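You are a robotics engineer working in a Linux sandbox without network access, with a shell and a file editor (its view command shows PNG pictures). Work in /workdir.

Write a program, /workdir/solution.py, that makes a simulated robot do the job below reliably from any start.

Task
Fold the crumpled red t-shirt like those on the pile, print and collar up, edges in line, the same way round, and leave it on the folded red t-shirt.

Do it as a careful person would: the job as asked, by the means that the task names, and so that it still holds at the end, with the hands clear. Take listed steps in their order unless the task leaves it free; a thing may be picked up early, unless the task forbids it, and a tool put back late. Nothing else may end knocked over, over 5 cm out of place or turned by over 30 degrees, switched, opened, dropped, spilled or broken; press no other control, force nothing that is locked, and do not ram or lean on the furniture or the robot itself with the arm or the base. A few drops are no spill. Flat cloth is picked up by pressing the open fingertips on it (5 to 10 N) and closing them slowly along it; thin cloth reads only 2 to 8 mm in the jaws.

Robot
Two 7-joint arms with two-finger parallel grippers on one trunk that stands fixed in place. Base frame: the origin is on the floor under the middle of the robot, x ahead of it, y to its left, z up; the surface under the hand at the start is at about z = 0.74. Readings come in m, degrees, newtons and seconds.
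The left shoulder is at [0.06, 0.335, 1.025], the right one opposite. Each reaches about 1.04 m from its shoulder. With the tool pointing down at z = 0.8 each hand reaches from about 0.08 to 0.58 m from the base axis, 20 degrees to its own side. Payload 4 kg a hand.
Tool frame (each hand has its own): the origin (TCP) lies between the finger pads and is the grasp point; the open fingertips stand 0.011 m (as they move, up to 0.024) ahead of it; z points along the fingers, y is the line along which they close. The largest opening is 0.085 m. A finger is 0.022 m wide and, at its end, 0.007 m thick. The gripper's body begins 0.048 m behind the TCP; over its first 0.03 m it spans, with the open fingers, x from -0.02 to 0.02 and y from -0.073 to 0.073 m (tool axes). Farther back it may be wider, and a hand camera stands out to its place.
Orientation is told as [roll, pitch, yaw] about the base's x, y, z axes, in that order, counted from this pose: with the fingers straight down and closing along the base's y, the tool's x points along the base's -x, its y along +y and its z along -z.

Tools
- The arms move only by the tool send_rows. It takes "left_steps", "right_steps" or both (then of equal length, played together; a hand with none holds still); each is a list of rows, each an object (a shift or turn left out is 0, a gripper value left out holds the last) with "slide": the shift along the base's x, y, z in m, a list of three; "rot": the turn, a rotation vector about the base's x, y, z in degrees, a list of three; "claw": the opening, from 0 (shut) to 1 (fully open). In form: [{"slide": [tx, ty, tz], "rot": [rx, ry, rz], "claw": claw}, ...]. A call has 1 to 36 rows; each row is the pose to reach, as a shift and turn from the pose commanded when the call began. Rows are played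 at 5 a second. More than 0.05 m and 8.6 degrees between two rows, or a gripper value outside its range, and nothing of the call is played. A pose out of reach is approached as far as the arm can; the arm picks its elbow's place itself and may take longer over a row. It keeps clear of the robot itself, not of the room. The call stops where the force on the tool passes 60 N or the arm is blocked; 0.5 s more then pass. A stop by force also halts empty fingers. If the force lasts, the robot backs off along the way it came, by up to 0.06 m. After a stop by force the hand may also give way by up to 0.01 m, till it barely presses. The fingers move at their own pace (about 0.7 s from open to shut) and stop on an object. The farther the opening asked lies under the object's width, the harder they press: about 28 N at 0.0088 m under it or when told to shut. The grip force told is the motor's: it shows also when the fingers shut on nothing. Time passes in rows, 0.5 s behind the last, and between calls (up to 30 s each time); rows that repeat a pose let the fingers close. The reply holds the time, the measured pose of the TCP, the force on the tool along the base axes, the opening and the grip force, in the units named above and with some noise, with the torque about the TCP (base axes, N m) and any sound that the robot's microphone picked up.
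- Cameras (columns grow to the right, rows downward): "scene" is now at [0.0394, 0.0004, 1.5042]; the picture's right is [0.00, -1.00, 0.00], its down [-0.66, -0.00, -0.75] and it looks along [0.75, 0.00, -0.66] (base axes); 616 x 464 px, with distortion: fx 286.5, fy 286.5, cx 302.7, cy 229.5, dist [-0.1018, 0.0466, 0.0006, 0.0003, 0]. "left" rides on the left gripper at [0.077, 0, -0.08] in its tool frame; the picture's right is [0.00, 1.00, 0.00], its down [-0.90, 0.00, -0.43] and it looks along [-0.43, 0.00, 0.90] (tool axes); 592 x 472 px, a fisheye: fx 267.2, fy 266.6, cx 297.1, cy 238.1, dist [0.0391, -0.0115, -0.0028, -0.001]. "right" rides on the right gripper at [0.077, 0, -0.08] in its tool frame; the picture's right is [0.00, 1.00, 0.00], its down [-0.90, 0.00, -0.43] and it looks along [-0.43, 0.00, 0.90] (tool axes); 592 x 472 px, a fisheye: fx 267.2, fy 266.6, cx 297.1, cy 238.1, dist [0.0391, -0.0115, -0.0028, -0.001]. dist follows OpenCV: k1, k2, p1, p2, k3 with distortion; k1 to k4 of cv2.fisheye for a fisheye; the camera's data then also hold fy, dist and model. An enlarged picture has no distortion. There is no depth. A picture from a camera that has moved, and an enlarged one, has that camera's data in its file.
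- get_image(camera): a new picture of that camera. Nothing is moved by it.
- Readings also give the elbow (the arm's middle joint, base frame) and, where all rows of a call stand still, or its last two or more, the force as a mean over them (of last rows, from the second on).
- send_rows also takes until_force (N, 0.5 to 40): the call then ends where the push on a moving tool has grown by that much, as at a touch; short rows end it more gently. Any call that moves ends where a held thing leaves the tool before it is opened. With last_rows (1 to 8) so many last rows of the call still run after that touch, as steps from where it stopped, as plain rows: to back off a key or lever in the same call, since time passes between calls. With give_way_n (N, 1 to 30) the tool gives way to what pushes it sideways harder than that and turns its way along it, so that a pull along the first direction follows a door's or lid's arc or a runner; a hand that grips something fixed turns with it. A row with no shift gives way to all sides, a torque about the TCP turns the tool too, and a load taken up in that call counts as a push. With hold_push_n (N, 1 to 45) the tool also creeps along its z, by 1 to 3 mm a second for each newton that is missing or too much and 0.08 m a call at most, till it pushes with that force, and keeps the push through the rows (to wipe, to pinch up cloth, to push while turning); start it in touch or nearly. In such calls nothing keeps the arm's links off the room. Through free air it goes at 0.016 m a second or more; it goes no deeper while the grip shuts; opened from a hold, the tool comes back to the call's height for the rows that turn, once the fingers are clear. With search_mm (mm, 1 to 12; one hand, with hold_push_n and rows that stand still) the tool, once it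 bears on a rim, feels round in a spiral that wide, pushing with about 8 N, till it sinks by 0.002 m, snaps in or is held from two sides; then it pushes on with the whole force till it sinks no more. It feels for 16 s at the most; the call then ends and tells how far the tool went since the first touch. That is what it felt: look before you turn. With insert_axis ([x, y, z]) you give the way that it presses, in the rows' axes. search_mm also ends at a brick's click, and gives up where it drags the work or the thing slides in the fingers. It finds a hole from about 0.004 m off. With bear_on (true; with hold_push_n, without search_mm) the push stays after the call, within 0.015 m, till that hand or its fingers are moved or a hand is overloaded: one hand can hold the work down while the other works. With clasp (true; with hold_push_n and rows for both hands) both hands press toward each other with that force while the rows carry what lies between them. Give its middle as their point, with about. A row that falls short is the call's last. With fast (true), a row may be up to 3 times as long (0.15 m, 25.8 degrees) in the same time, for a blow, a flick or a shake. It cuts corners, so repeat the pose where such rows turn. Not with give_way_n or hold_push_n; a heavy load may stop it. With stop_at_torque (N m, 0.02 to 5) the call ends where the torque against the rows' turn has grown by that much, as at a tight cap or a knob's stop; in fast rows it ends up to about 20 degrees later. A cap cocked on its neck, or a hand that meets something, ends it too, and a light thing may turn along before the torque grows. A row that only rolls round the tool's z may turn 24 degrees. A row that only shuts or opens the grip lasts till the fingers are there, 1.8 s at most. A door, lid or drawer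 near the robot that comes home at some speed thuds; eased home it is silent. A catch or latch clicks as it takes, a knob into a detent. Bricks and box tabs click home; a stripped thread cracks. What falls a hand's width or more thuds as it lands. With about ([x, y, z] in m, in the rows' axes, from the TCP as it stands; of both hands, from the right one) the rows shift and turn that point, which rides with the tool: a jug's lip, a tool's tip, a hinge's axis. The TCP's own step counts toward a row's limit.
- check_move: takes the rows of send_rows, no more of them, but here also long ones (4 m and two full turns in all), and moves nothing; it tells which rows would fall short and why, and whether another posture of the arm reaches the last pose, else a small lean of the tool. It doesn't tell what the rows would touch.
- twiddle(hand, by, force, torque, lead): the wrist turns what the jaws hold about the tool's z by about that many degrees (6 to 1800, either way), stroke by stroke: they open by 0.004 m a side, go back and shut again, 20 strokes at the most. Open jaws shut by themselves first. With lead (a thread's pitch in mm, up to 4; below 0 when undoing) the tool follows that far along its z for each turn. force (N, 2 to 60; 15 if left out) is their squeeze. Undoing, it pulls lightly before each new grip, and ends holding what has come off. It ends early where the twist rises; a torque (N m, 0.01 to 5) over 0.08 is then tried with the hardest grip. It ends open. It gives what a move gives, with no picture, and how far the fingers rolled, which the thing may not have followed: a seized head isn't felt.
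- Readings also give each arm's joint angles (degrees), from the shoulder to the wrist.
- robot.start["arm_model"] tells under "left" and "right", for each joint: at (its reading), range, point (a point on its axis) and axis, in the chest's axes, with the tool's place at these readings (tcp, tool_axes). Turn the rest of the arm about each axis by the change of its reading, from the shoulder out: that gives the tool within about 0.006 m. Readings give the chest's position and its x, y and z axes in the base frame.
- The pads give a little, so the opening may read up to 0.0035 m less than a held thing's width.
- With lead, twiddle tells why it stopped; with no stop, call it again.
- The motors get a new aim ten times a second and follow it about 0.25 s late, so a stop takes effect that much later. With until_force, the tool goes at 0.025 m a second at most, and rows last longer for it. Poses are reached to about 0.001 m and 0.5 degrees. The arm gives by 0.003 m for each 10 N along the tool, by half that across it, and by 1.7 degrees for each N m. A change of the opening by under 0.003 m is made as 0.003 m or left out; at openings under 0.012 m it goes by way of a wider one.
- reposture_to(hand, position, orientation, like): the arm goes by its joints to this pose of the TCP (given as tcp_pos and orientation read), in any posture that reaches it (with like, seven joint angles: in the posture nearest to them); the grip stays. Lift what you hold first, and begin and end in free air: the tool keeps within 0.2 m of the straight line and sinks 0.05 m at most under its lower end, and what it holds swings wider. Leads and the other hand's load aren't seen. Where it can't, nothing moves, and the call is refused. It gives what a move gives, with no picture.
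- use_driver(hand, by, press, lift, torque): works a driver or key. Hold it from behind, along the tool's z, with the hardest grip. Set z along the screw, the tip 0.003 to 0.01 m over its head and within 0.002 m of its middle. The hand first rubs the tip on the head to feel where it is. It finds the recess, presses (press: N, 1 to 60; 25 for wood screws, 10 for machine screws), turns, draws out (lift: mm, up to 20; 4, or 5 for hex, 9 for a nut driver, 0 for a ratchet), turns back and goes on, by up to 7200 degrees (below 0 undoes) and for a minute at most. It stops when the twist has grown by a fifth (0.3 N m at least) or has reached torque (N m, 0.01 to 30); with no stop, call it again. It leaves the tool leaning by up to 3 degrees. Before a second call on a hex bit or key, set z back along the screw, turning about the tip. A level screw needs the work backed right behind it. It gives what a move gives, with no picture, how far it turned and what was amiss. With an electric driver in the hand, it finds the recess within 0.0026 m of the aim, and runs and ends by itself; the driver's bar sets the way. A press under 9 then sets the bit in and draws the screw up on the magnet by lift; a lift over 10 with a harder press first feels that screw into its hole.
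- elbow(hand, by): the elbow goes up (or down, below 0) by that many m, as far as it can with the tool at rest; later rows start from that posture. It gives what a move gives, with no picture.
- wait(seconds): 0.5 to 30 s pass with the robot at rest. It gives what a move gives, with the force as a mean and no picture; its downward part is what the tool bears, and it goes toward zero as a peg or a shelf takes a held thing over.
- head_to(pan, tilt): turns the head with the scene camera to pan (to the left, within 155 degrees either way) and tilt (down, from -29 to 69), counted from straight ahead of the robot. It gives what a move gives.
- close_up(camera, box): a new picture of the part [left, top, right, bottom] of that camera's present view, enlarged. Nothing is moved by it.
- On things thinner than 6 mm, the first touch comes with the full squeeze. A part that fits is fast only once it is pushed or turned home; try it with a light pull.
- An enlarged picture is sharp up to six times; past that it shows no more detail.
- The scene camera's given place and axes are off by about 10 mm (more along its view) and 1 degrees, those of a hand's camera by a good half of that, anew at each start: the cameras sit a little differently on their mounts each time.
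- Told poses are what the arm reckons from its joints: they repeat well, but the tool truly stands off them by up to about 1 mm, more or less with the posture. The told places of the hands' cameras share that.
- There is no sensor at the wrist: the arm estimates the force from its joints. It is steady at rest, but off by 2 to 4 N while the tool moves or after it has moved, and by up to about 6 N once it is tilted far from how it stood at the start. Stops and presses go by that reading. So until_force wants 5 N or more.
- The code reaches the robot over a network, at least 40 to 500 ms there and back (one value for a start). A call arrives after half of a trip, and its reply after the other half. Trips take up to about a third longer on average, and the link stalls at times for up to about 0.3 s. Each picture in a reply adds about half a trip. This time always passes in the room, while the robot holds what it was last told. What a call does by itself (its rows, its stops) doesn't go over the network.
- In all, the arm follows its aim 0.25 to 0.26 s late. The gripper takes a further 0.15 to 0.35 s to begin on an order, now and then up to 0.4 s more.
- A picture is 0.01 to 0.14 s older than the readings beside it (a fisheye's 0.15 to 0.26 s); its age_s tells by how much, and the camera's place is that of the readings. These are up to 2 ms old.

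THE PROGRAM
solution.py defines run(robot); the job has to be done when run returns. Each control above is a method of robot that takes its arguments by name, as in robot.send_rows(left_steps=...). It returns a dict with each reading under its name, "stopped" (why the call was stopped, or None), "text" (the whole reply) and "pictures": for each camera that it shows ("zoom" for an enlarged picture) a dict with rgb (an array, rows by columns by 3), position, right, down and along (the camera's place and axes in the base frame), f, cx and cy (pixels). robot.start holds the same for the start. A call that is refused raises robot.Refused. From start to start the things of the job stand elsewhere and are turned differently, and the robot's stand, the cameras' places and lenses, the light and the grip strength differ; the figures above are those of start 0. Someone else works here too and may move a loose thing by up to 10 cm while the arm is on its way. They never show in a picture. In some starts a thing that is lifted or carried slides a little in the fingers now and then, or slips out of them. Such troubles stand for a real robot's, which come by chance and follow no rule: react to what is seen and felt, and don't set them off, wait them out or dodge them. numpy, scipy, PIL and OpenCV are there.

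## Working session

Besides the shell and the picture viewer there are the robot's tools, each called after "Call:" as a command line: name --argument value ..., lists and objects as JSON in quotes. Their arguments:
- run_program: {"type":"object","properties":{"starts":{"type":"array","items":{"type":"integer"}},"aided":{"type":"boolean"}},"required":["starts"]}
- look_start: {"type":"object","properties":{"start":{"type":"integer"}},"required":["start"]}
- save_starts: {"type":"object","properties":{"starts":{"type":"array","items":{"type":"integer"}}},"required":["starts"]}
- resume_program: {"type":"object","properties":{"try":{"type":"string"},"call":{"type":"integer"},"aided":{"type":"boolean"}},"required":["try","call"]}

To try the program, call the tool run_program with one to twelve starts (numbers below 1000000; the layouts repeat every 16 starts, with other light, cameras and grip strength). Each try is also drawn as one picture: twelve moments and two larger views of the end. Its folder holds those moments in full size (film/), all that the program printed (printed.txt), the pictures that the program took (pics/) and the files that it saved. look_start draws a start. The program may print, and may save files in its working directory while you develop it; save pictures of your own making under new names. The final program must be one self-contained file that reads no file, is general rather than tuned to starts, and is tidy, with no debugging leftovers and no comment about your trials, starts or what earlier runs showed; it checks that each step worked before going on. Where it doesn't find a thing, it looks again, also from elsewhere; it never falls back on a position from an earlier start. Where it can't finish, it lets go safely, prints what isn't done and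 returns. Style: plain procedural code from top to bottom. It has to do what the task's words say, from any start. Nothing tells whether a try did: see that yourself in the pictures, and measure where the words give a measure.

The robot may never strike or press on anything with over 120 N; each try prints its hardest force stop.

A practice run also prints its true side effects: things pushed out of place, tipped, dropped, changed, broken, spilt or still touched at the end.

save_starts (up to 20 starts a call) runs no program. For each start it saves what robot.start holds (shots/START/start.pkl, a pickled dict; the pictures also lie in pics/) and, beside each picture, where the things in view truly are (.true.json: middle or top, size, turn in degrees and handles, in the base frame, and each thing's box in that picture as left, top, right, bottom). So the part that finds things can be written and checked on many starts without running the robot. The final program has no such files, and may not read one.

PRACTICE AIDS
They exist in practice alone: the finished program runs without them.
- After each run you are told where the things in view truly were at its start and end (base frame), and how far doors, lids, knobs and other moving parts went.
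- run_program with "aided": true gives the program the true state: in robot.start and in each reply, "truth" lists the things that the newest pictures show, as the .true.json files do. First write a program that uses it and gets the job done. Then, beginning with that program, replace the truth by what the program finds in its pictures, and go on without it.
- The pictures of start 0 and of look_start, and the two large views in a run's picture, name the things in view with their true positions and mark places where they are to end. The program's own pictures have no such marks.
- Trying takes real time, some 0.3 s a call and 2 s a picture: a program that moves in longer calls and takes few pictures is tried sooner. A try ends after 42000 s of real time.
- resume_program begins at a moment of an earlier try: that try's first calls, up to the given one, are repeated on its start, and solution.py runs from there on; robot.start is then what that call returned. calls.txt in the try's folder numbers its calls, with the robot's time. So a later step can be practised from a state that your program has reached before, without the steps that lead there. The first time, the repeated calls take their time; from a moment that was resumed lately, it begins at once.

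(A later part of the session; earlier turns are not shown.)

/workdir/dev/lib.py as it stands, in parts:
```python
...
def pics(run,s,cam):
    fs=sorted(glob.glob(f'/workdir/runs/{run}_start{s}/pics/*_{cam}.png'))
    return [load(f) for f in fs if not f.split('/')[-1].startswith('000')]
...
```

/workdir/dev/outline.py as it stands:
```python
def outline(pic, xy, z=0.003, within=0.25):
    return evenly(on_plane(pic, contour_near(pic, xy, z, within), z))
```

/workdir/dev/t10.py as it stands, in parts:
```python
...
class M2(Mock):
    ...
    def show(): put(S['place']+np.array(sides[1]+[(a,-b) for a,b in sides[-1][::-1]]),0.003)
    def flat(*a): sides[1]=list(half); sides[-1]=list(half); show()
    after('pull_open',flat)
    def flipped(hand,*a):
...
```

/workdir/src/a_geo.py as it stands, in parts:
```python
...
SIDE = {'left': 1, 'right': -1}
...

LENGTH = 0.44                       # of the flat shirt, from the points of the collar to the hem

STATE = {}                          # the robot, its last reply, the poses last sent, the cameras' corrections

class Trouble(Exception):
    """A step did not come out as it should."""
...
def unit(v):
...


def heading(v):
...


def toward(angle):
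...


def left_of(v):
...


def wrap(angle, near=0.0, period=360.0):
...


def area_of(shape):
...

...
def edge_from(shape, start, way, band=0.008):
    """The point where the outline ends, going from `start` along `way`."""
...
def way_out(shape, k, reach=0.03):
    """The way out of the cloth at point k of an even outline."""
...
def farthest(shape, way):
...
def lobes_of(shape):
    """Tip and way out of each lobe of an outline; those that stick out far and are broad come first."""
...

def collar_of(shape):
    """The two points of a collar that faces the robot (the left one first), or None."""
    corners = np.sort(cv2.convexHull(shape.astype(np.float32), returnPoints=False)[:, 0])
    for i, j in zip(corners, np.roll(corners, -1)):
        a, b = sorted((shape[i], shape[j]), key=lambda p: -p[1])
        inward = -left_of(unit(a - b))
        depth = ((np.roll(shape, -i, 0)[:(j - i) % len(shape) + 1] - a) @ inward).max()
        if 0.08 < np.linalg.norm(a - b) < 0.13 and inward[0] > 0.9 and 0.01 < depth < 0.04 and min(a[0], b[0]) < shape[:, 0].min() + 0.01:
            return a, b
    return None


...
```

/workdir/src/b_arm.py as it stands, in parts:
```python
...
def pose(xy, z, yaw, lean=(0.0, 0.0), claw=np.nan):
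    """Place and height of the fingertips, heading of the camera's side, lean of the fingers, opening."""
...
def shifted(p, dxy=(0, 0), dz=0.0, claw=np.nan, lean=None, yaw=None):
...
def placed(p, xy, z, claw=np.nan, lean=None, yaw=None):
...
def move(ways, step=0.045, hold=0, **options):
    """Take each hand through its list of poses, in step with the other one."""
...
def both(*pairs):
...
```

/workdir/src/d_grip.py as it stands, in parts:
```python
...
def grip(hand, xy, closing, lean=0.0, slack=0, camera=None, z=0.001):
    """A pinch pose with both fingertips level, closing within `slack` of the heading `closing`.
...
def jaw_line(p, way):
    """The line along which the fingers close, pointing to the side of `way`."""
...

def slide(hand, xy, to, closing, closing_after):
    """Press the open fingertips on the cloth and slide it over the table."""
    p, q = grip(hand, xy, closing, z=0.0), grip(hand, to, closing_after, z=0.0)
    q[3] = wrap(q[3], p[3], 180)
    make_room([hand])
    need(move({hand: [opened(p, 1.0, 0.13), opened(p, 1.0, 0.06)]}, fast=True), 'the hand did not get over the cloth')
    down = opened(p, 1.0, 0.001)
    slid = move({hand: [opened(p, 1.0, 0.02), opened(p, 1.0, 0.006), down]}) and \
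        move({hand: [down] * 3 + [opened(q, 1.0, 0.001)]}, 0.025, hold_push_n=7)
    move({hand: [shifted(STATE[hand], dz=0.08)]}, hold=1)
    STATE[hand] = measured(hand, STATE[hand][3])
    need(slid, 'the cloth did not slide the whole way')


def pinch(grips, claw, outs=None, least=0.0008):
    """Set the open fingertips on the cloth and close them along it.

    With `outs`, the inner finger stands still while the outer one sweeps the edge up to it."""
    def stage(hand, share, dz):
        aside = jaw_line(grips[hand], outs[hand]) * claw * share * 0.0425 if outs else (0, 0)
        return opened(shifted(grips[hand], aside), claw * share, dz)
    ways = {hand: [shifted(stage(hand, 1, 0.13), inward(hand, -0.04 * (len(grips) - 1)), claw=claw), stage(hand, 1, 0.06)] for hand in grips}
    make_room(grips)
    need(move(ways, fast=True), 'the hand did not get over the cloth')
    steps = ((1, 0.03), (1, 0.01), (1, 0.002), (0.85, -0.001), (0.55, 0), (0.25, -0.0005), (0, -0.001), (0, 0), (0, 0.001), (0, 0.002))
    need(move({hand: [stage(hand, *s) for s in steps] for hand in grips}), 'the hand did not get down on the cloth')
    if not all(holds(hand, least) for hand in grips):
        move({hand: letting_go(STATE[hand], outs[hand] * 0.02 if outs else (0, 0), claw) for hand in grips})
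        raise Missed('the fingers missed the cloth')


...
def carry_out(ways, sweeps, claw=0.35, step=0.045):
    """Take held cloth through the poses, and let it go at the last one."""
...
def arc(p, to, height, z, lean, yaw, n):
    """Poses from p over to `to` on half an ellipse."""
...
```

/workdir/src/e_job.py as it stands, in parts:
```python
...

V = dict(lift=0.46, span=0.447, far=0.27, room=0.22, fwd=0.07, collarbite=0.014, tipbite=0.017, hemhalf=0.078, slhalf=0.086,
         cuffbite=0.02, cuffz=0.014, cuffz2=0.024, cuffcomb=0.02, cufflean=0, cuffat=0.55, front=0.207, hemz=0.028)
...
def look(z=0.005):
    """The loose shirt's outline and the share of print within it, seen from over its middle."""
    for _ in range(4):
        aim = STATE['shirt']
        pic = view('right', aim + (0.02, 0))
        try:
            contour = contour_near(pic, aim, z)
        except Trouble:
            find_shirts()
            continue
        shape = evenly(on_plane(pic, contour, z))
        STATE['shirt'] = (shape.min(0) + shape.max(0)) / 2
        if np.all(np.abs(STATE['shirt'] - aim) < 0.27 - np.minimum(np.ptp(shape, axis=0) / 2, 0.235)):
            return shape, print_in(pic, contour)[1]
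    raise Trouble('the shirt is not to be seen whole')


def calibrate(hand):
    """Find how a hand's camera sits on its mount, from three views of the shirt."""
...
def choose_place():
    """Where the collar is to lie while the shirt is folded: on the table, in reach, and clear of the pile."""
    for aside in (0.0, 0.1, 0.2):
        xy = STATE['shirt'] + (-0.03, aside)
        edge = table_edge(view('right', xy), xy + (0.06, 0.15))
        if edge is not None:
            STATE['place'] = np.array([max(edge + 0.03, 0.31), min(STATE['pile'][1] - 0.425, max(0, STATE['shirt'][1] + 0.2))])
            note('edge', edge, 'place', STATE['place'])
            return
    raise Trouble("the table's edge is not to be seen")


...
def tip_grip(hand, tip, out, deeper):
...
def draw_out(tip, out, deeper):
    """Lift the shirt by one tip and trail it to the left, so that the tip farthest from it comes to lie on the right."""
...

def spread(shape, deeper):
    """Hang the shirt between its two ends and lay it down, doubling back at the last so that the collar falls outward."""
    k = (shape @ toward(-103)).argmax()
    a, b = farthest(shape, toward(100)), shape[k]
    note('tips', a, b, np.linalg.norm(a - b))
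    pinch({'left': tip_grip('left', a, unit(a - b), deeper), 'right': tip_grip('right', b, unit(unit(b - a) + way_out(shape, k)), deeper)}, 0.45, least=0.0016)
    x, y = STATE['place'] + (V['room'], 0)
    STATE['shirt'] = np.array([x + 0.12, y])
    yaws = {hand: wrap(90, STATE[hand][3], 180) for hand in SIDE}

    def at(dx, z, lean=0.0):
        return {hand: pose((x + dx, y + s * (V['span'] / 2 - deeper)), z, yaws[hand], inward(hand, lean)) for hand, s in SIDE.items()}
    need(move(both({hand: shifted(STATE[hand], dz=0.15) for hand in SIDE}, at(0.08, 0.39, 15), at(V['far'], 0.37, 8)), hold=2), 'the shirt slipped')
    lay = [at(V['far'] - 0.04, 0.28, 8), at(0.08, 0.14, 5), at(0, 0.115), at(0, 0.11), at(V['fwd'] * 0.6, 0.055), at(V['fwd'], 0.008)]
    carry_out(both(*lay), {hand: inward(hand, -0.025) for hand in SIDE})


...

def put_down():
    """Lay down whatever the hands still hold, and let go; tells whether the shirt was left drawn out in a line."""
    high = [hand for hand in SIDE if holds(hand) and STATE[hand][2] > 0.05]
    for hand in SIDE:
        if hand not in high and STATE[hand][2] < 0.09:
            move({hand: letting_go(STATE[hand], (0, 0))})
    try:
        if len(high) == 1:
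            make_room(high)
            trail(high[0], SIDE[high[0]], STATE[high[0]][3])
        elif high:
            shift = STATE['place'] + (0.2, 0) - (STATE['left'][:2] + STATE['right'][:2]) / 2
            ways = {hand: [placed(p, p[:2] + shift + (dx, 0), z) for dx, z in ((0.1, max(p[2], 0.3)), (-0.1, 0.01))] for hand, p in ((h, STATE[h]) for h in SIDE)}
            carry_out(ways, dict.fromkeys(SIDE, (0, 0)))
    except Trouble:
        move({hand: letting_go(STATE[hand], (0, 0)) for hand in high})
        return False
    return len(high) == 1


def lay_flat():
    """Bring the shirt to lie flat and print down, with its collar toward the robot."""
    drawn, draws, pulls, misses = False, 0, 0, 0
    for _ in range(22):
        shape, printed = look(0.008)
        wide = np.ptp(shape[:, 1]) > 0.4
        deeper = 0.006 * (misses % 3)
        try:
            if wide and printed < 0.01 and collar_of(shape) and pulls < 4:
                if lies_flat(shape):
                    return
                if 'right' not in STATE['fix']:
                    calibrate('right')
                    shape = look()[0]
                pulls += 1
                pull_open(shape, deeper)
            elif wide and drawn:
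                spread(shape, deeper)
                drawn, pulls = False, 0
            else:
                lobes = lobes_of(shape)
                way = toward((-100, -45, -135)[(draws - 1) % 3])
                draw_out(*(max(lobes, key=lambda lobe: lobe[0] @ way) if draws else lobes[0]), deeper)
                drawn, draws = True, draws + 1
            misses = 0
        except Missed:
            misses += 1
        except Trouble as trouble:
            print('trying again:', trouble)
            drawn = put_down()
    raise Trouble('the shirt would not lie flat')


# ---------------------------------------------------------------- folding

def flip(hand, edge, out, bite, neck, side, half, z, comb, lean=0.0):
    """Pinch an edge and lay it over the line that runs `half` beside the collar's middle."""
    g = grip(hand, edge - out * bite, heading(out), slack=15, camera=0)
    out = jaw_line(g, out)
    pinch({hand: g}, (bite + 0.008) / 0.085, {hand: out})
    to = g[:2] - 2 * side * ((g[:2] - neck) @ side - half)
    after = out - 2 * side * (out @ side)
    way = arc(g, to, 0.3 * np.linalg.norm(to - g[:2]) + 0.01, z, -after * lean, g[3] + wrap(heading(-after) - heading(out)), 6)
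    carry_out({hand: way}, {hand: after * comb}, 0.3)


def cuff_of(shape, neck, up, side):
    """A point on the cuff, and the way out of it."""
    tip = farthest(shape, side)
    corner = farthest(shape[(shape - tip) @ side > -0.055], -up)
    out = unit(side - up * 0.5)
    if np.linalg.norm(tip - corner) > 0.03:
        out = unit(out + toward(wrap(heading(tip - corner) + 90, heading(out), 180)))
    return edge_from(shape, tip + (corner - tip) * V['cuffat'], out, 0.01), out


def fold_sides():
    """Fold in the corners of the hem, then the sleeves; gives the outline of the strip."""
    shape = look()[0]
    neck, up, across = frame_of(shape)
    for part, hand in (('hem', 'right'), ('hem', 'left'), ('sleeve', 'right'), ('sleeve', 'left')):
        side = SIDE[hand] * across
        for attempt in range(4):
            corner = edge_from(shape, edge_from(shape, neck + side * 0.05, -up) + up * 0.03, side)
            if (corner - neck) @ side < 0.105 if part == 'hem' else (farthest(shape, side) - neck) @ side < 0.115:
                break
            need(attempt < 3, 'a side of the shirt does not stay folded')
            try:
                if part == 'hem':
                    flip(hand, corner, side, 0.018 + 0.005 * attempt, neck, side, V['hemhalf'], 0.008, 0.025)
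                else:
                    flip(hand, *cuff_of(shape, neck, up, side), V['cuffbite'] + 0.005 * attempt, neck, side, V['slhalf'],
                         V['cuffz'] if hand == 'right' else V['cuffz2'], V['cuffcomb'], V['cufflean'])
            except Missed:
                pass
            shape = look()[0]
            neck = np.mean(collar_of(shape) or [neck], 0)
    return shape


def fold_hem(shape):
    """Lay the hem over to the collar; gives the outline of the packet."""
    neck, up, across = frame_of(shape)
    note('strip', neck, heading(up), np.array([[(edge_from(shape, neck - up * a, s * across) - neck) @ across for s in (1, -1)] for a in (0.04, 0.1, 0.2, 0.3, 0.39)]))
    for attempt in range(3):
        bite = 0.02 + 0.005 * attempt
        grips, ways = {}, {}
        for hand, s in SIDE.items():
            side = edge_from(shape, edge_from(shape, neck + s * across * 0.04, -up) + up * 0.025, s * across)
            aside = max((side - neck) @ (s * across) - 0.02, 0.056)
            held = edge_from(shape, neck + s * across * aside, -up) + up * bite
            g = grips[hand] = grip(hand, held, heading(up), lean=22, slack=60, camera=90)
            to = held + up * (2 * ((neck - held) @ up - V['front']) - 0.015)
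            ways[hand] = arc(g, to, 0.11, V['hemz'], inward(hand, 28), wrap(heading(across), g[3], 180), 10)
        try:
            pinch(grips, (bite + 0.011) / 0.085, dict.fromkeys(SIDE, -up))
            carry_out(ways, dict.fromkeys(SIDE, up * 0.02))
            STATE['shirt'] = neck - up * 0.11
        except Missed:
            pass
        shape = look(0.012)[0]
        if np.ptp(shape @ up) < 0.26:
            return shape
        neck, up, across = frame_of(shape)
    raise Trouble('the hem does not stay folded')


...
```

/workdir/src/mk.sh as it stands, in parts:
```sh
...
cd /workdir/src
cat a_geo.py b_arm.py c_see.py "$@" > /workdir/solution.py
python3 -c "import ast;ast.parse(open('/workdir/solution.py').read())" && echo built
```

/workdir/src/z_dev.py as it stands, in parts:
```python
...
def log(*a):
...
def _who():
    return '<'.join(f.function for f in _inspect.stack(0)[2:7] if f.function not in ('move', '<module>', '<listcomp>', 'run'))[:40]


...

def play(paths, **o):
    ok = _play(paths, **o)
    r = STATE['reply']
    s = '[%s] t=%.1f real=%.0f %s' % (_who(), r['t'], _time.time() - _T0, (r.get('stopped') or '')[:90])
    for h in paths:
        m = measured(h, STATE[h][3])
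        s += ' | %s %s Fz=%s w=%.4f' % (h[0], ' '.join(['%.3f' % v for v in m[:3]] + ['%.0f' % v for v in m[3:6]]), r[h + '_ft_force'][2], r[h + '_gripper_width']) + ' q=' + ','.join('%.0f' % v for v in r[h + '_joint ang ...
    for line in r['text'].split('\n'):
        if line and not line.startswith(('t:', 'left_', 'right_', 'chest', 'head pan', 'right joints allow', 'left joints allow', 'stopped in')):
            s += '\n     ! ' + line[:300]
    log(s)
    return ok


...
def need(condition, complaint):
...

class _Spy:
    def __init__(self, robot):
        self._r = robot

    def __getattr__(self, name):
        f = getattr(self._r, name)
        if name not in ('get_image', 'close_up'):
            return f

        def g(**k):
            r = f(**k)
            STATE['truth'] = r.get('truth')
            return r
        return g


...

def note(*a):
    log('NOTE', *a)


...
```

View /tmp/m.png

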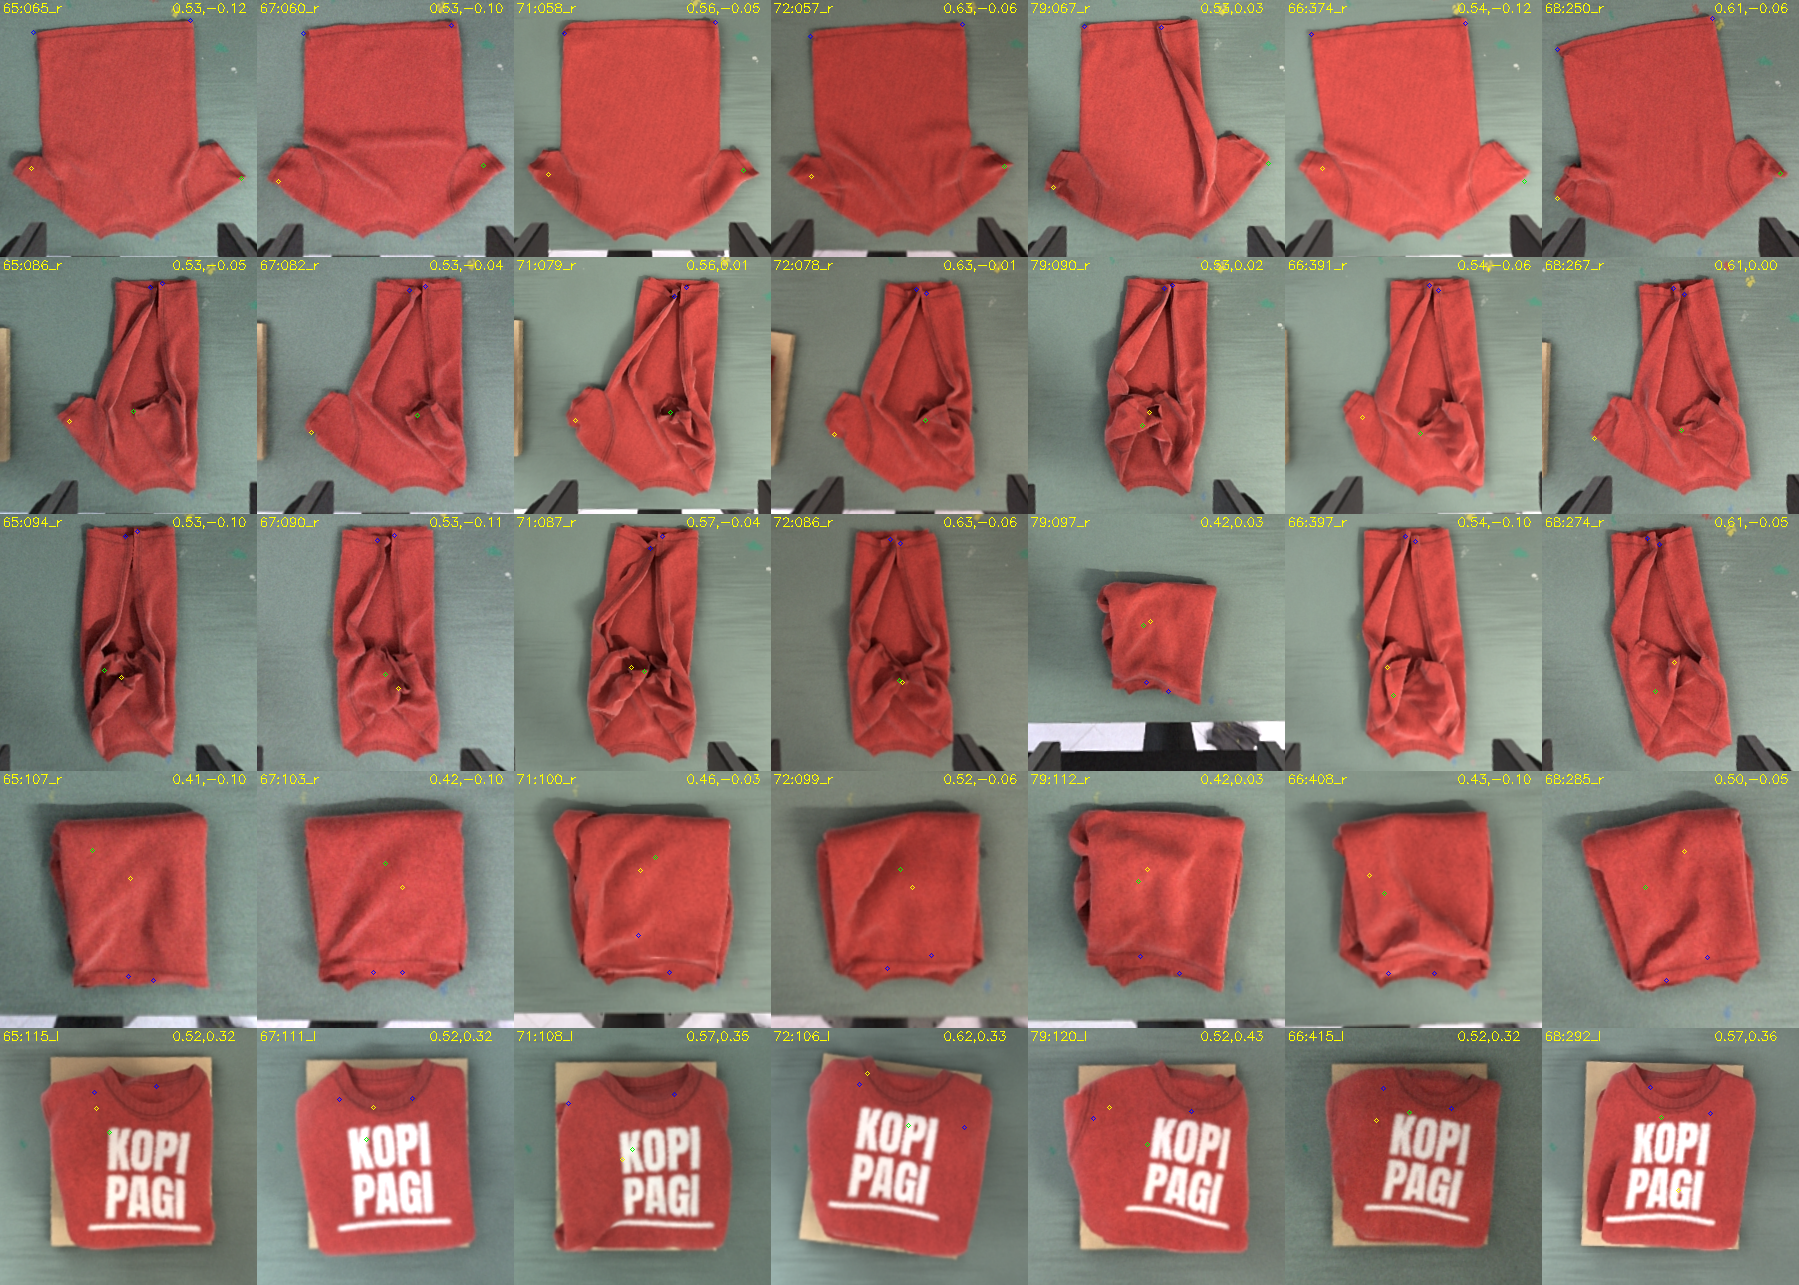

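```bash
cd /workdir/src && python3 - <<'E'
s=open('a_geo.py').read()
a=s.index("def collar_of"); 
s=s[:a]+'''def hem_of(shape):
    """The two corners of a hem that lies beyond the sleeves and midway between them (the left one first), or None."""
    band = shape[shape[:, 0] > shape[:, 0].max() - 0.06]
    a, b = farthest(band, (1, 1)), farthest(band, (1, -1))
    tips = np.array([farthest(shape, (0, 1)), farthest(shape, (0, -1))])
    beyond, aside = (a + b) / 2 - tips.mean(0)
    return (a, b) if 0.255 < np.linalg.norm(a - b) < 0.35 and beyond > 0.06 and abs(aside) < 0.06 else None


def collar_of(shape):
    """The two points of a collar that faces the robot (the left one first), or None."""
    corners = np.sort(cv2.convexHull(shape.astype(np.float32), returnPoints=False)[:, 0])
    middle = (shape[:, 1].min() + shape[:, 1].max()) / 2
    best, deepest = None, 0.006
    for i, j in zip(corners, np.roll(corners, -1)):
        a, b = sorted((shape[i], shape[j]), key=lambda p: -p[1])
        inward = -left_of(unit(a - b))
        depth = ((np.roll(shape, -i, 0)[:(j - i) % len(shape) + 1] - a) @ inward).max()
        foremost = min(a[0], b[0]) < shape[:, 0].min() + 0.01 and b[1] - 0.035 < middle < a[1] + 0.035
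        if foremost and 0.075 < np.linalg.norm(a - b) < 0.135 and inward[0] > 0.93 and deepest < depth < 0.04:
            best, deepest = (a, b), depth
    return best


def frame_of(shape, neck):
    """The middle of the collar (`neck` where it does not show), the way from the hem to it, and the way to the robot's left."""
    neck = np.mean(collar_of(shape) or [neck], 0)
    foot = np.mean([edge_from(shape, neck + (0.36, 0), toward(a)) for a in (90, -90)], 0)
    return neck, unit(neck - foot), -left_of(unit(neck - foot))


'''
s=s.replace("LENGTH = 0.44                       # of the flat shirt, from the points of the collar to the hem\n","""LENGTH = 0.44                       # of the flat shirt, from the points of the collar to the hem
CUFF = np.array([0.14, 0.2])        # where a flat sleeve is pinched: below the points of the collar, and aside
""")
open('a_geo.py','w').write(s)
s=open('d_grip.py').read()
s=s.replace("def slide(hand, xy, to, closing, closing_after):","def slide(hand, xy, to, closing, closing_after, claw=1.0):")
a=s.index("def slide"); b=s.index("def pinch")
s=s[:a]+s[a:b].replace(", 1.0, ",", claw, ")+s[b:]
open('d_grip.py','w').write(s)

s=open('e_job.py').read()
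a=s.index("V = dict("); b=s.index("def note")
s=s[:a]+'''V = dict(lift=0.46, span=0.457, far=0.27, room=0.22, rev=0.125, fwd=0.08, collarbite=0.014, tipbite=0.014, hemhalf=0.078, slhalf=0.082, tidy='pull', pull=0.04,
         cuffbite=0.02, cuffz=0.012, cuffz2=0.018, cuffcomb=0.03, cufflean=0, cuffat=0.55, front=0.203, hemz=0.026)


'''+s[b:]
a=s.index("def spread("); b=s.index("def put_down")
s=s[:a]+'''def ends_of(shape):
    """The tips at the left and the right end of the shirt, each with the way out of it."""
    k = (shape @ toward(-103)).argmax()
    a, b = farthest(shape, toward(100)), shape[k]
    return {'left': (a, unit(a - b)), 'right': (b, unit(unit(b - a) + way_out(shape, k)))}


def sleeves_of(shape):
    """The tips of the sleeves after a sleeve and a corner of the hem were spread: the free one lies farthest away."""
    k = shape[:, 0].argmax()
    near_it = shape[shape[:, 0] > shape[k, 0] - 0.05]
    hand = 'right' if near_it[:, 1].mean() > shape[k, 1] else 'left'
    return dict(ends_of(shape), **{hand: (shape[k], way_out(shape, k))})


def spread(tips, deeper):
    """Hang the shirt between two tips and lay it down, doubling back at the last so that the collar falls outward."""
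    note('tips', tips['left'][0], tips['right'][0], np.linalg.norm(tips['left'][0] - tips['right'][0]))
    need(tips['left'][0][1] - tips['right'][0][1] > 0.16, 'the tips are too near each other for two hands')
    pinch({hand: tip_grip(hand, *tips[hand], deeper) for hand in SIDE}, 0.45, least=0.0016)
    x, y = STATE['place'] + (V['room'], 0)
    STATE['shirt'] = np.array([x + 0.12, y])
    yaws = {hand: wrap(90, STATE[hand][3], 180) for hand in SIDE}

    def at(dx, z, lean=0.0):
        return {hand: pose((x + dx, y + s * (V['span'] / 2 - deeper)), z, yaws[hand], inward(hand, lean)) for hand, s in SIDE.items()}
    need(move(both({hand: shifted(STATE[hand], dz=0.15) for hand in SIDE}, at(0.08, 0.39, 15), at(V['far'], 0.37, 8)), hold=2), 'the shirt slipped')
    lay = [at(V['far'] - 0.04, 0.28, 8), at(0.08, V['rev'] + 0.025, 5), at(0, V['rev'] + 0.005), at(0, V['rev']), at(V['fwd'] * 0.6, V['rev'] / 2), at(V['fwd'], 0.008)]
    carry_out(both(*lay), {hand: inward(hand, -0.025) for hand in SIDE})


def pull_collar(points, deeper):
    """Slide the collar toward the robot, which opens the pleat behind it."""
    note('collar', *points)
    bite = np.array([V['collarbite'] + deeper, 0])
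    slide('right', np.mean(points, 0) + bite, STATE['place'] + bite, heading(points[0] - points[1]), 90)
    STATE['shirt'] = STATE['place'] + (LENGTH / 2, 0)


def pull_hem(corners, by, deeper):
    """Draw the hem away from the robot by its corners; the sleeves and the collar trail out flat behind it."""
    note('hem', *corners, by)
    across = unit(corners[0] - corners[1])
    bite = 0.022 + deeper
    grips = {hand: grip(hand, c - s * across * bite + left_of(across) * 0.018, heading(across), slack=20, camera=0) for (hand, s), c in zip(SIDE.items(), corners)}
    pinch(grips, (bite + 0.009) / 0.085, {hand: s * across for hand, s in SIDE.items()})
    x = min(max(g[0] for g in grips.values()) + by, 0.9)
    to = {hand: np.array([x, STATE['place'][1] + s * (0.155 - bite)]) for hand, s in SIDE.items()}
    ways = {hand: [placed(g, g[:2] + (to[hand] - g[:2]) * f, z, yaw=g[3] * (1 - f)) for f, z in ((0.2, 0.02), (0.7, 0.02), (1, 0.004))] for hand, g in grips.items()}
    carry_out(ways, {hand: inward(hand, -0.02) for hand in SIDE})
    STATE['shirt'] = STATE['shirt'] + (by, 0)


def tidy(shape, hem, deeper):
    neck, up, across = frame_of(shape, None)
    if V['tidy'] == 'pull':
        pull_hem(hem, V['pull'], deeper)
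    if V['tidy'] == 'slide':
        p = np.mean(hem, 0) + up * 0.025
        slide('right', p, p - up * V['pull'], 90, 90)
        STATE['shirt'] = STATE['shirt'] + (V['pull'], 0)
    if V['tidy'] == 'sleeves':
        for hand, s in SIDE.items():
            edge, out = cuff_of(shape, neck, up, s * across)
            slide(hand, edge - out * 0.022, neck - up * (CUFF[0] - 0.012) + s * across * (CUFF[1] + 0.012), heading(out) + 90, heading(s * across - up * 0.4) + 90, 0.3)


def lies_flat(shape):
    """Whether body and sleeves all have their full size."""
    neck, up, across = frame_of(shape, None)
    lengths = [(neck - edge_from(shape, neck + across * a, -up)) @ up for a in (0.125, 0, -0.125)]
    widths = [(edge_from(shape, neck - up * d, across) - edge_from(shape, neck - up * d, -across)) @ across for d in (0.25, 0.32, 0.39)]
    sleeves = [((shape - neck) @ (s * across)).max() for s in (1, -1)]
    note('flat', neck, heading(up), np.array(lengths), np.array(widths), np.array(sleeves), 'area', area_of(shape))
    return min(lengths) > LENGTH - 0.045 and lengths[1] > LENGTH - 0.03 and min(widths) > 0.275 and min(sleeves) > 0.19


'''+s[b:]
a=s.index("def lay_flat"); b=s.index("# ---------------------------------------------------------------- folding")
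s=s[:a]+'''def lay_flat():
    """Bring the shirt to lie flat and print down, with its collar toward the robot."""
    steps, misses = [], 0
    for _ in range(24):
        shape, printed = look(0.008)
        last = steps[-1] if steps else None
        wide = np.ptp(shape[:, 1]) > 0.39
        hem = hem_of(shape) if wide and last != 'draw' else None
        deeper = 0.005 * (misses % 3)
        note('state', steps, 'wide', wide, 'hem', hem is not None, 'collar', collar_of(shape) is not None, 'print', printed)
        try:
            if last == 'draw' and wide:
                spread(ends_of(shape), deeper)
                steps.append('spread')
            elif hem and printed < 0.01 and len(steps) < 9:
                collar = collar_of(shape)
                opened_out = np.ptp(shape[:, 0]) > LENGTH - 0.035
                room = shape[:, 0].min() - STATE['place'][0]
                if 'right' not in STATE['fix']:
                    calibrate('right')
                elif collar and opened_out and last == 'hem' and lies_flat(shape):
                    return shape
                elif collar and not opened_out and room > 0.07:
                    pull_collar(collar, deeper)
                    steps.append('collar')
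                elif last != 'hem':
                    if collar and opened_out:
                        tidy(shape, hem, deeper)
                    else:
                        pull_hem(hem, 0.07, deeper)
                    steps.append('hem')
                else:
                    spread(ends_of(shape), deeper)
                    steps.append('spread')
            elif last == 'spread' and wide and not hem and steps.count('spread') < 3:
                spread(sleeves_of(shape), deeper)
                steps.append('spread')
            else:
                lobes = lobes_of(shape)
                way = toward(0 if last == 'spread' and not hem else -100)
                draw_out(*(max(lobes, key=lambda lobe: lobe[0] @ way) if steps else lobes[0]), deeper)
                steps = ['draw']
            misses = 0
        except Missed:
            misses += 1
        except Trouble as trouble:
            print('trying again:', trouble)
            steps = ['draw'] if put_down() else ['drop']
    raise Trouble('the shirt would not lie flat')


'''+s[b:]
a=s.index("def flip("); b=s.index("def cuff_of")
s=s[:a]+'''def flip(hand, edge, out, bite, to, side, z, comb, lean=0.0):
    """Pinch an edge, turn it over toward the middle of the shirt and lay it down at `to`."""
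    g = grip(hand, edge - out * bite, heading(out), slack=15, camera=0)
    out = jaw_line(g, out)
    pinch({hand: g}, (bite + 0.008) / 0.085, {hand: out})
    after = out - 2 * side * (out @ side)
    way = arc(g, to, 0.3 * np.linalg.norm(to - g[:2]) + 0.01, z, -after * lean, g[3] + wrap(heading(-after) - heading(out)), 6)
    carry_out({hand: way}, {hand: after * comb}, 0.3)


'''+s[b:]
a=s.index("def fold_sides("); b=s.index("    note('strip'")
s=s[:a]+'''def fold_sides(neck):
    """Fold in the corners of the hem, then the sleeves; gives the outline of the strip and the middle of its collar."""
    shape = look()[0]
    neck, up, across = frame_of(shape, neck)
    for part, hand in (('hem', 'right'), ('hem', 'left'), ('sleeve', 'right'), ('sleeve', 'left')):
        side = SIDE[hand] * across
        for attempt in range(4):
            corner = edge_from(shape, edge_from(shape, neck + side * 0.05, -up) + up * 0.03, side)
            if (corner - neck) @ side < 0.105 if part == 'hem' else (farthest(shape, side) - neck) @ side < 0.115:
                break
            need(attempt < 3, 'a side of the shirt does not stay folded')
            edge, out = (corner, side) if part == 'hem' else cuff_of(shape, neck, up, side)
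            bite = V['cuffbite'] + 0.005 * attempt
            below, aside = (neck - edge + out * bite) @ up, (edge - out * bite - neck) @ side
            note('flip', part, hand, below, aside, wrap(heading(out) - heading(side)))
            if part == 'sleeve' and aside > 0.16:
                below, aside = min(below, CUFF[0] + 0.005), max(aside, CUFF[1] - 0.005 * attempt)
            half, z, comb = (V['hemhalf'], 0.008, 0.025) if part == 'hem' else (V['slhalf'], V['cuffz'] if hand == 'right' else V['cuffz2'], V['cuffcomb'])
            try:
                flip(hand, edge, out, bite, neck - up * below + side * (2 * half - aside), side, z, comb, V['cufflean'] * (part == 'sleeve'))
            except Missed:
                pass
            shape = look()[0]
            neck = np.mean(collar_of(shape) or [neck], 0)
    return shape, neck


def fold_hem(shape, neck):
    """Lay the hem over to the collar; gives the outline of the packet."""
    neck, up, across = frame_of(shape, neck)
'''+s[b:]
s=s.replace("""            return shape
        neck, up, across = frame_of(shape)""","""            return shape
        neck, up, across = frame_of(shape, neck)""")
s=s.replace("""            lay_flat()
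            calibrate('left')
            calibrate('right')
            fold_hem(fold_sides())""","""            neck = np.mean(collar_of(lay_flat()), 0)
            calibrate('left')
            calibrate('right')
            fold_hem(*fold_sides(neck))""")
s=s.replace("max(edge + 0.03, 0.31)","max(edge + 0.015, 0.28)").replace("room=0.22","room=0.225")
open('e_job.py','w').write(s)
s=open('z_dev.py').read()
s=s.replace("def play(paths, **o):\n","def play(paths, **o):\n    if STATE['reply']['t'] > V.get('cap', 320):\n        raise RuntimeError('time cap')\n")
s=s.replace("class _Spy:",'''_pinch = pinch


def pinch(*a, **k):
    try:
        _pinch(*a, **k)
    except Missed:
        log('TROUBLE missed', _who())
        raise


class _Spy:''').replace("f.function not in ('move',","f.function not in ('move', '_run_code',")
open('z_dev.py','w').write(s)
t=open('../dev/t10.py').read()
t=t.replace("after('pull_open',flat)","after('pull_collar',flat)\n    def pulled(*a): S['place']=S['place']+[0.04,0]; show()\n    after('tidy',pulled)")
open('../dev/t10.py','w').write(t)
E
cat > v.py <<'E'
VARIANTS = {2: dict(tidy='slide'), 3: dict(tidy='sleeves'), 4: dict(tidy='slide', rev=0.135, fwd=0.09), 5: dict(tidy='sleeves'), 6: dict(tidy='none', rev=0.135, fwd=0.09), 7: dict(pull=0.06), 8: dict(tidy='sleeves', cuffat=0.7),
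            12: dict(cuffat=0.7, rev=0.135, fwd=0.09), 14: dict(tidy='slide', pull=0.06), 15: dict(tidy='none', cuffat=0.7)}
E
./mk.sh d_grip.py e_job.py v.py z_dev.py; cd ../dev; timeout 560 python3 t10.py 0 1 3 4 5 8 12 14 | cut -c1-150; cat > t12.py <<'E'
exec(open('/workdir/dev/lib.py').read())
for run,ss in (('020',(48,49,51,54,60,63)),('017',(33,34,35,36,37,38,39)),('022',(64,66,68,69,70,76,78))):
    for s in ss:
        out=[]
        for p in pics(run,s,'right')[:12]:
            try: sh=outline(p,p['position'][:2]-[0.05,0],0.006,0.3)
            except Trouble: out.append('?'); continue
            out.append(('H' if hem_of(sh) else '-')+('C' if collar_of(sh) else '-'))
        print(run,s,*out)
E
python3 t12.py
```

```text
built
start 0
the shirt lies folded on the pile
  t 162 calls 65
start 1
the shirt lies folded on the pile
  t 159 calls 65
start 3
the shirt lies folded on the pile
  t 166 calls 72
start 4
the shirt lies folded on the pile
  t 157 calls 66
start 5
the shirt lies folded on the pile
  t 167 calls 72
start 8
the shirt lies folded on the pile
  t 168 calls 72
start 12
the shirt lies folded on the pile
  t 160 calls 65
start 14
the shirt lies folded on the pile
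  t 159 calls 66
020 48 -- H- HC
020 49 -- -- HC
020 51 -- -- HC HC HC HC HC -C -C -C -C -C
020 54 -- -- HC
020 60 -- -- HC
020 63 -- -- HC
017 33 -- -- HC HC
017 34 -- H- HC -C
017 35 -- -- --
017 36 -- -- -- H-
017 37 -- -- H- --
017 38 -- -- -- H-
017 39 -- -- HC
022 64 -- -- -- H- -- -- -- -- -- -- -- --
022 66 -- -- -- -- -- -- -- H- -C -- -- H-
022 68 -- -- -- HC -- H- -- -- -C HC H- H-
022 69 -- -- -C -C -C -C -C -- -- -- -- --
022 70 -- -- -- H- -- H- -- -- -- -- -- --
022 76 -- -- H- HC HC HC HC HC HC H- H- --
022 78 -- -- H- HC HC HC HC HC HC -- -- H-
```

```bash
cd /workdir && ls && wc -l src/*.py && cat src/a_geo.py
```

```text
dev
pics
runs
shots
solution.py
src
start0
  142 src/a_geo.py
  137 src/b_arm.py
  138 src/c_see.py
   90 src/d_grip.py
  387 src/e_job.py
    2 src/v.py
   11 src/x_d.py
   13 src/x_survey.py
  107 src/z_dev.py
 1027 total
"""Shake out the crumpled t-shirt, fold it like those on the pile and lay it on top of them."""
import cv2
import numpy as np
from scipy.optimize import least_squares
from scipy.spatial import cKDTree
from scipy.spatial.transform import Rotation

TABLE = 0.74                        # heights below are counted from the table top
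FINGER = 0.0245                     # from the TCP to the tips of the shut fingers
SIDE = {'left': 1, 'right': -1}
OTHER = {'left': 'right', 'right': 'left'}

LENGTH = 0.44                       # of the flat shirt, from the points of the collar to the hem
CUFF = np.array([0.14, 0.2])        # where a flat sleeve is pinched: below the points of the collar, and aside

STATE = {}                          # the robot, its last reply, the poses last sent, the cameras' corrections


class Trouble(Exception):
    """A step did not come out as it should."""


class Missed(Trouble):
    """The fingers caught no cloth; it still lies where it lay."""


def need(condition, complaint):
    if not condition:
        raise Trouble(complaint)


# ---------------------------------------------------------------- plane geometry

def unit(v):
    return np.asarray(v, float) / max(np.linalg.norm(v), 1e-9)


def heading(v):
    return np.degrees(np.arctan2(v[1], v[0]))


def toward(angle):
    return np.array([np.cos(np.radians(angle)), np.sin(np.radians(angle))])


def left_of(v):
    return np.array([-v[1], v[0]])


def wrap(angle, near=0.0, period=360.0):
    return near + (angle - near + period / 2) % period - period / 2


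def area_of(shape):
    return cv2.contourArea(shape.astype(np.float32))


def middle_of(shape):
    m = cv2.moments(shape.astype(np.float32))
    return np.array([m['m10'], m['m01']]) / m['m00']


def evenly(shape, step=0.002):
    """A closed outline with its points at equal steps."""
    loop = np.vstack([shape, shape[:1]])
    s = np.r_[0, np.cumsum(np.linalg.norm(np.diff(loop, axis=0), axis=1))]
    t = np.arange(0, s[-1], step)
    return np.c_[np.interp(t, s, loop[:, 0]), np.interp(t, s, loop[:, 1])]


def gaps(points, shape):
    """Signed distances of points from a closed outline."""
    t = np.roll(shape, -3, 0) - np.roll(shape, 3, 0)
    n = np.c_[t[:, 1], -t[:, 0]] / np.maximum(np.linalg.norm(t, axis=1), 1e-9)[:, None]
    d, k = cKDTree(shape).query(points)
    along = ((points - shape[k]) * n[k]).sum(1)
    return np.where(d < 0.004, along, np.sign(along) * d)


def edge_from(shape, start, way, band=0.008):
    """The point where the outline ends, going from `start` along `way`."""
    d = shape - start
    near = np.abs(d @ left_of(way)) < band
    need(near.any(), 'there is no edge of cloth where one should be')
    return start + way * (d[near] @ way).max()


def way_out(shape, k, reach=0.03):
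    """The way out of the cloth at point k of an even outline."""
    n = int(reach / 0.002)
    return unit(unit(shape[k] - shape[k - n]) + unit(shape[k] - shape[(k + n) % len(shape)]))


def farthest(shape, way):
    return shape[(shape @ way).argmax()]


def lobes_of(shape):
    """Tip and way out of each lobe of an outline; those that stick out far and are broad come first."""
    middle = middle_of(shape)
    r = np.linalg.norm(shape - middle, axis=1)
    mask = cv2.fillPoly(np.zeros((800, 800), np.uint8), [((shape - middle) * 1000 + 400).round().astype(np.int32)], 1)
    core = np.argwhere(cv2.distanceTransform(mask, cv2.DIST_L2, 5) > 20)[:, ::-1] / 1000 - 0.4

    def bulk(k):
        near = np.linalg.norm(core + middle - shape[k], axis=1) < 0.045
        return min(r[k] - 0.02, np.linalg.norm(core[near], axis=1).max(initial=r[k] - 0.06))
    peaks = [k for k in range(len(r)) if r[k] == np.roll(r, 20 - k)[:41].max()]
    return [(shape[k], way_out(shape, k)) for k in sorted(peaks, key=lambda k: -bulk(k))]


def hem_of(shape):
    """The two corners of a hem that lies beyond the sleeves and midway between them (the left one first), or None."""
    band = shape[shape[:, 0] > shape[:, 0].max() - 0.06]
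    a, b = farthest(band, (1, 1)), farthest(band, (1, -1))
    tips = np.array([farthest(shape, (0, 1)), farthest(shape, (0, -1))])
    beyond, aside = (a + b) / 2 - tips.mean(0)
    return (a, b) if 0.255 < np.linalg.norm(a - b) < 0.35 and beyond > 0.06 and abs(aside) < 0.06 else None


def collar_of(shape):
    """The two points of a collar that faces the robot (the left one first), or None."""
    corners = np.sort(cv2.convexHull(shape.astype(np.float32), returnPoints=False)[:, 0])
    middle = (shape[:, 1].min() + shape[:, 1].max()) / 2
    best, deepest = None, 0.006
    for i, j in zip(corners, np.roll(corners, -1)):
        a, b = sorted((shape[i], shape[j]), key=lambda p: -p[1])
        inward = -left_of(unit(a - b))
        depth = ((np.roll(shape, -i, 0)[:(j - i) % len(shape) + 1] - a) @ inward).max()
        foremost = min(a[0], b[0]) < shape[:, 0].min() + 0.01 and b[1] - 0.035 < middle < a[1] + 0.035
        if foremost and 0.075 < np.linalg.norm(a - b) < 0.135 and inward[0] > 0.93 and deepest < depth < 0.04:
            best, deepest = (a, b), depth
    return best


def frame_of(shape, neck):
    """The middle of the collar (`neck` where it does not show), the way from the hem to it, and the way to the robot's left."""
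    neck = np.mean(collar_of(shape) or [neck], 0)
    foot = np.mean([edge_from(shape, neck + (0.36, 0), toward(a)) for a in (90, -90)], 0)
    return neck, unit(neck - foot), -left_of(unit(neck - foot))
```

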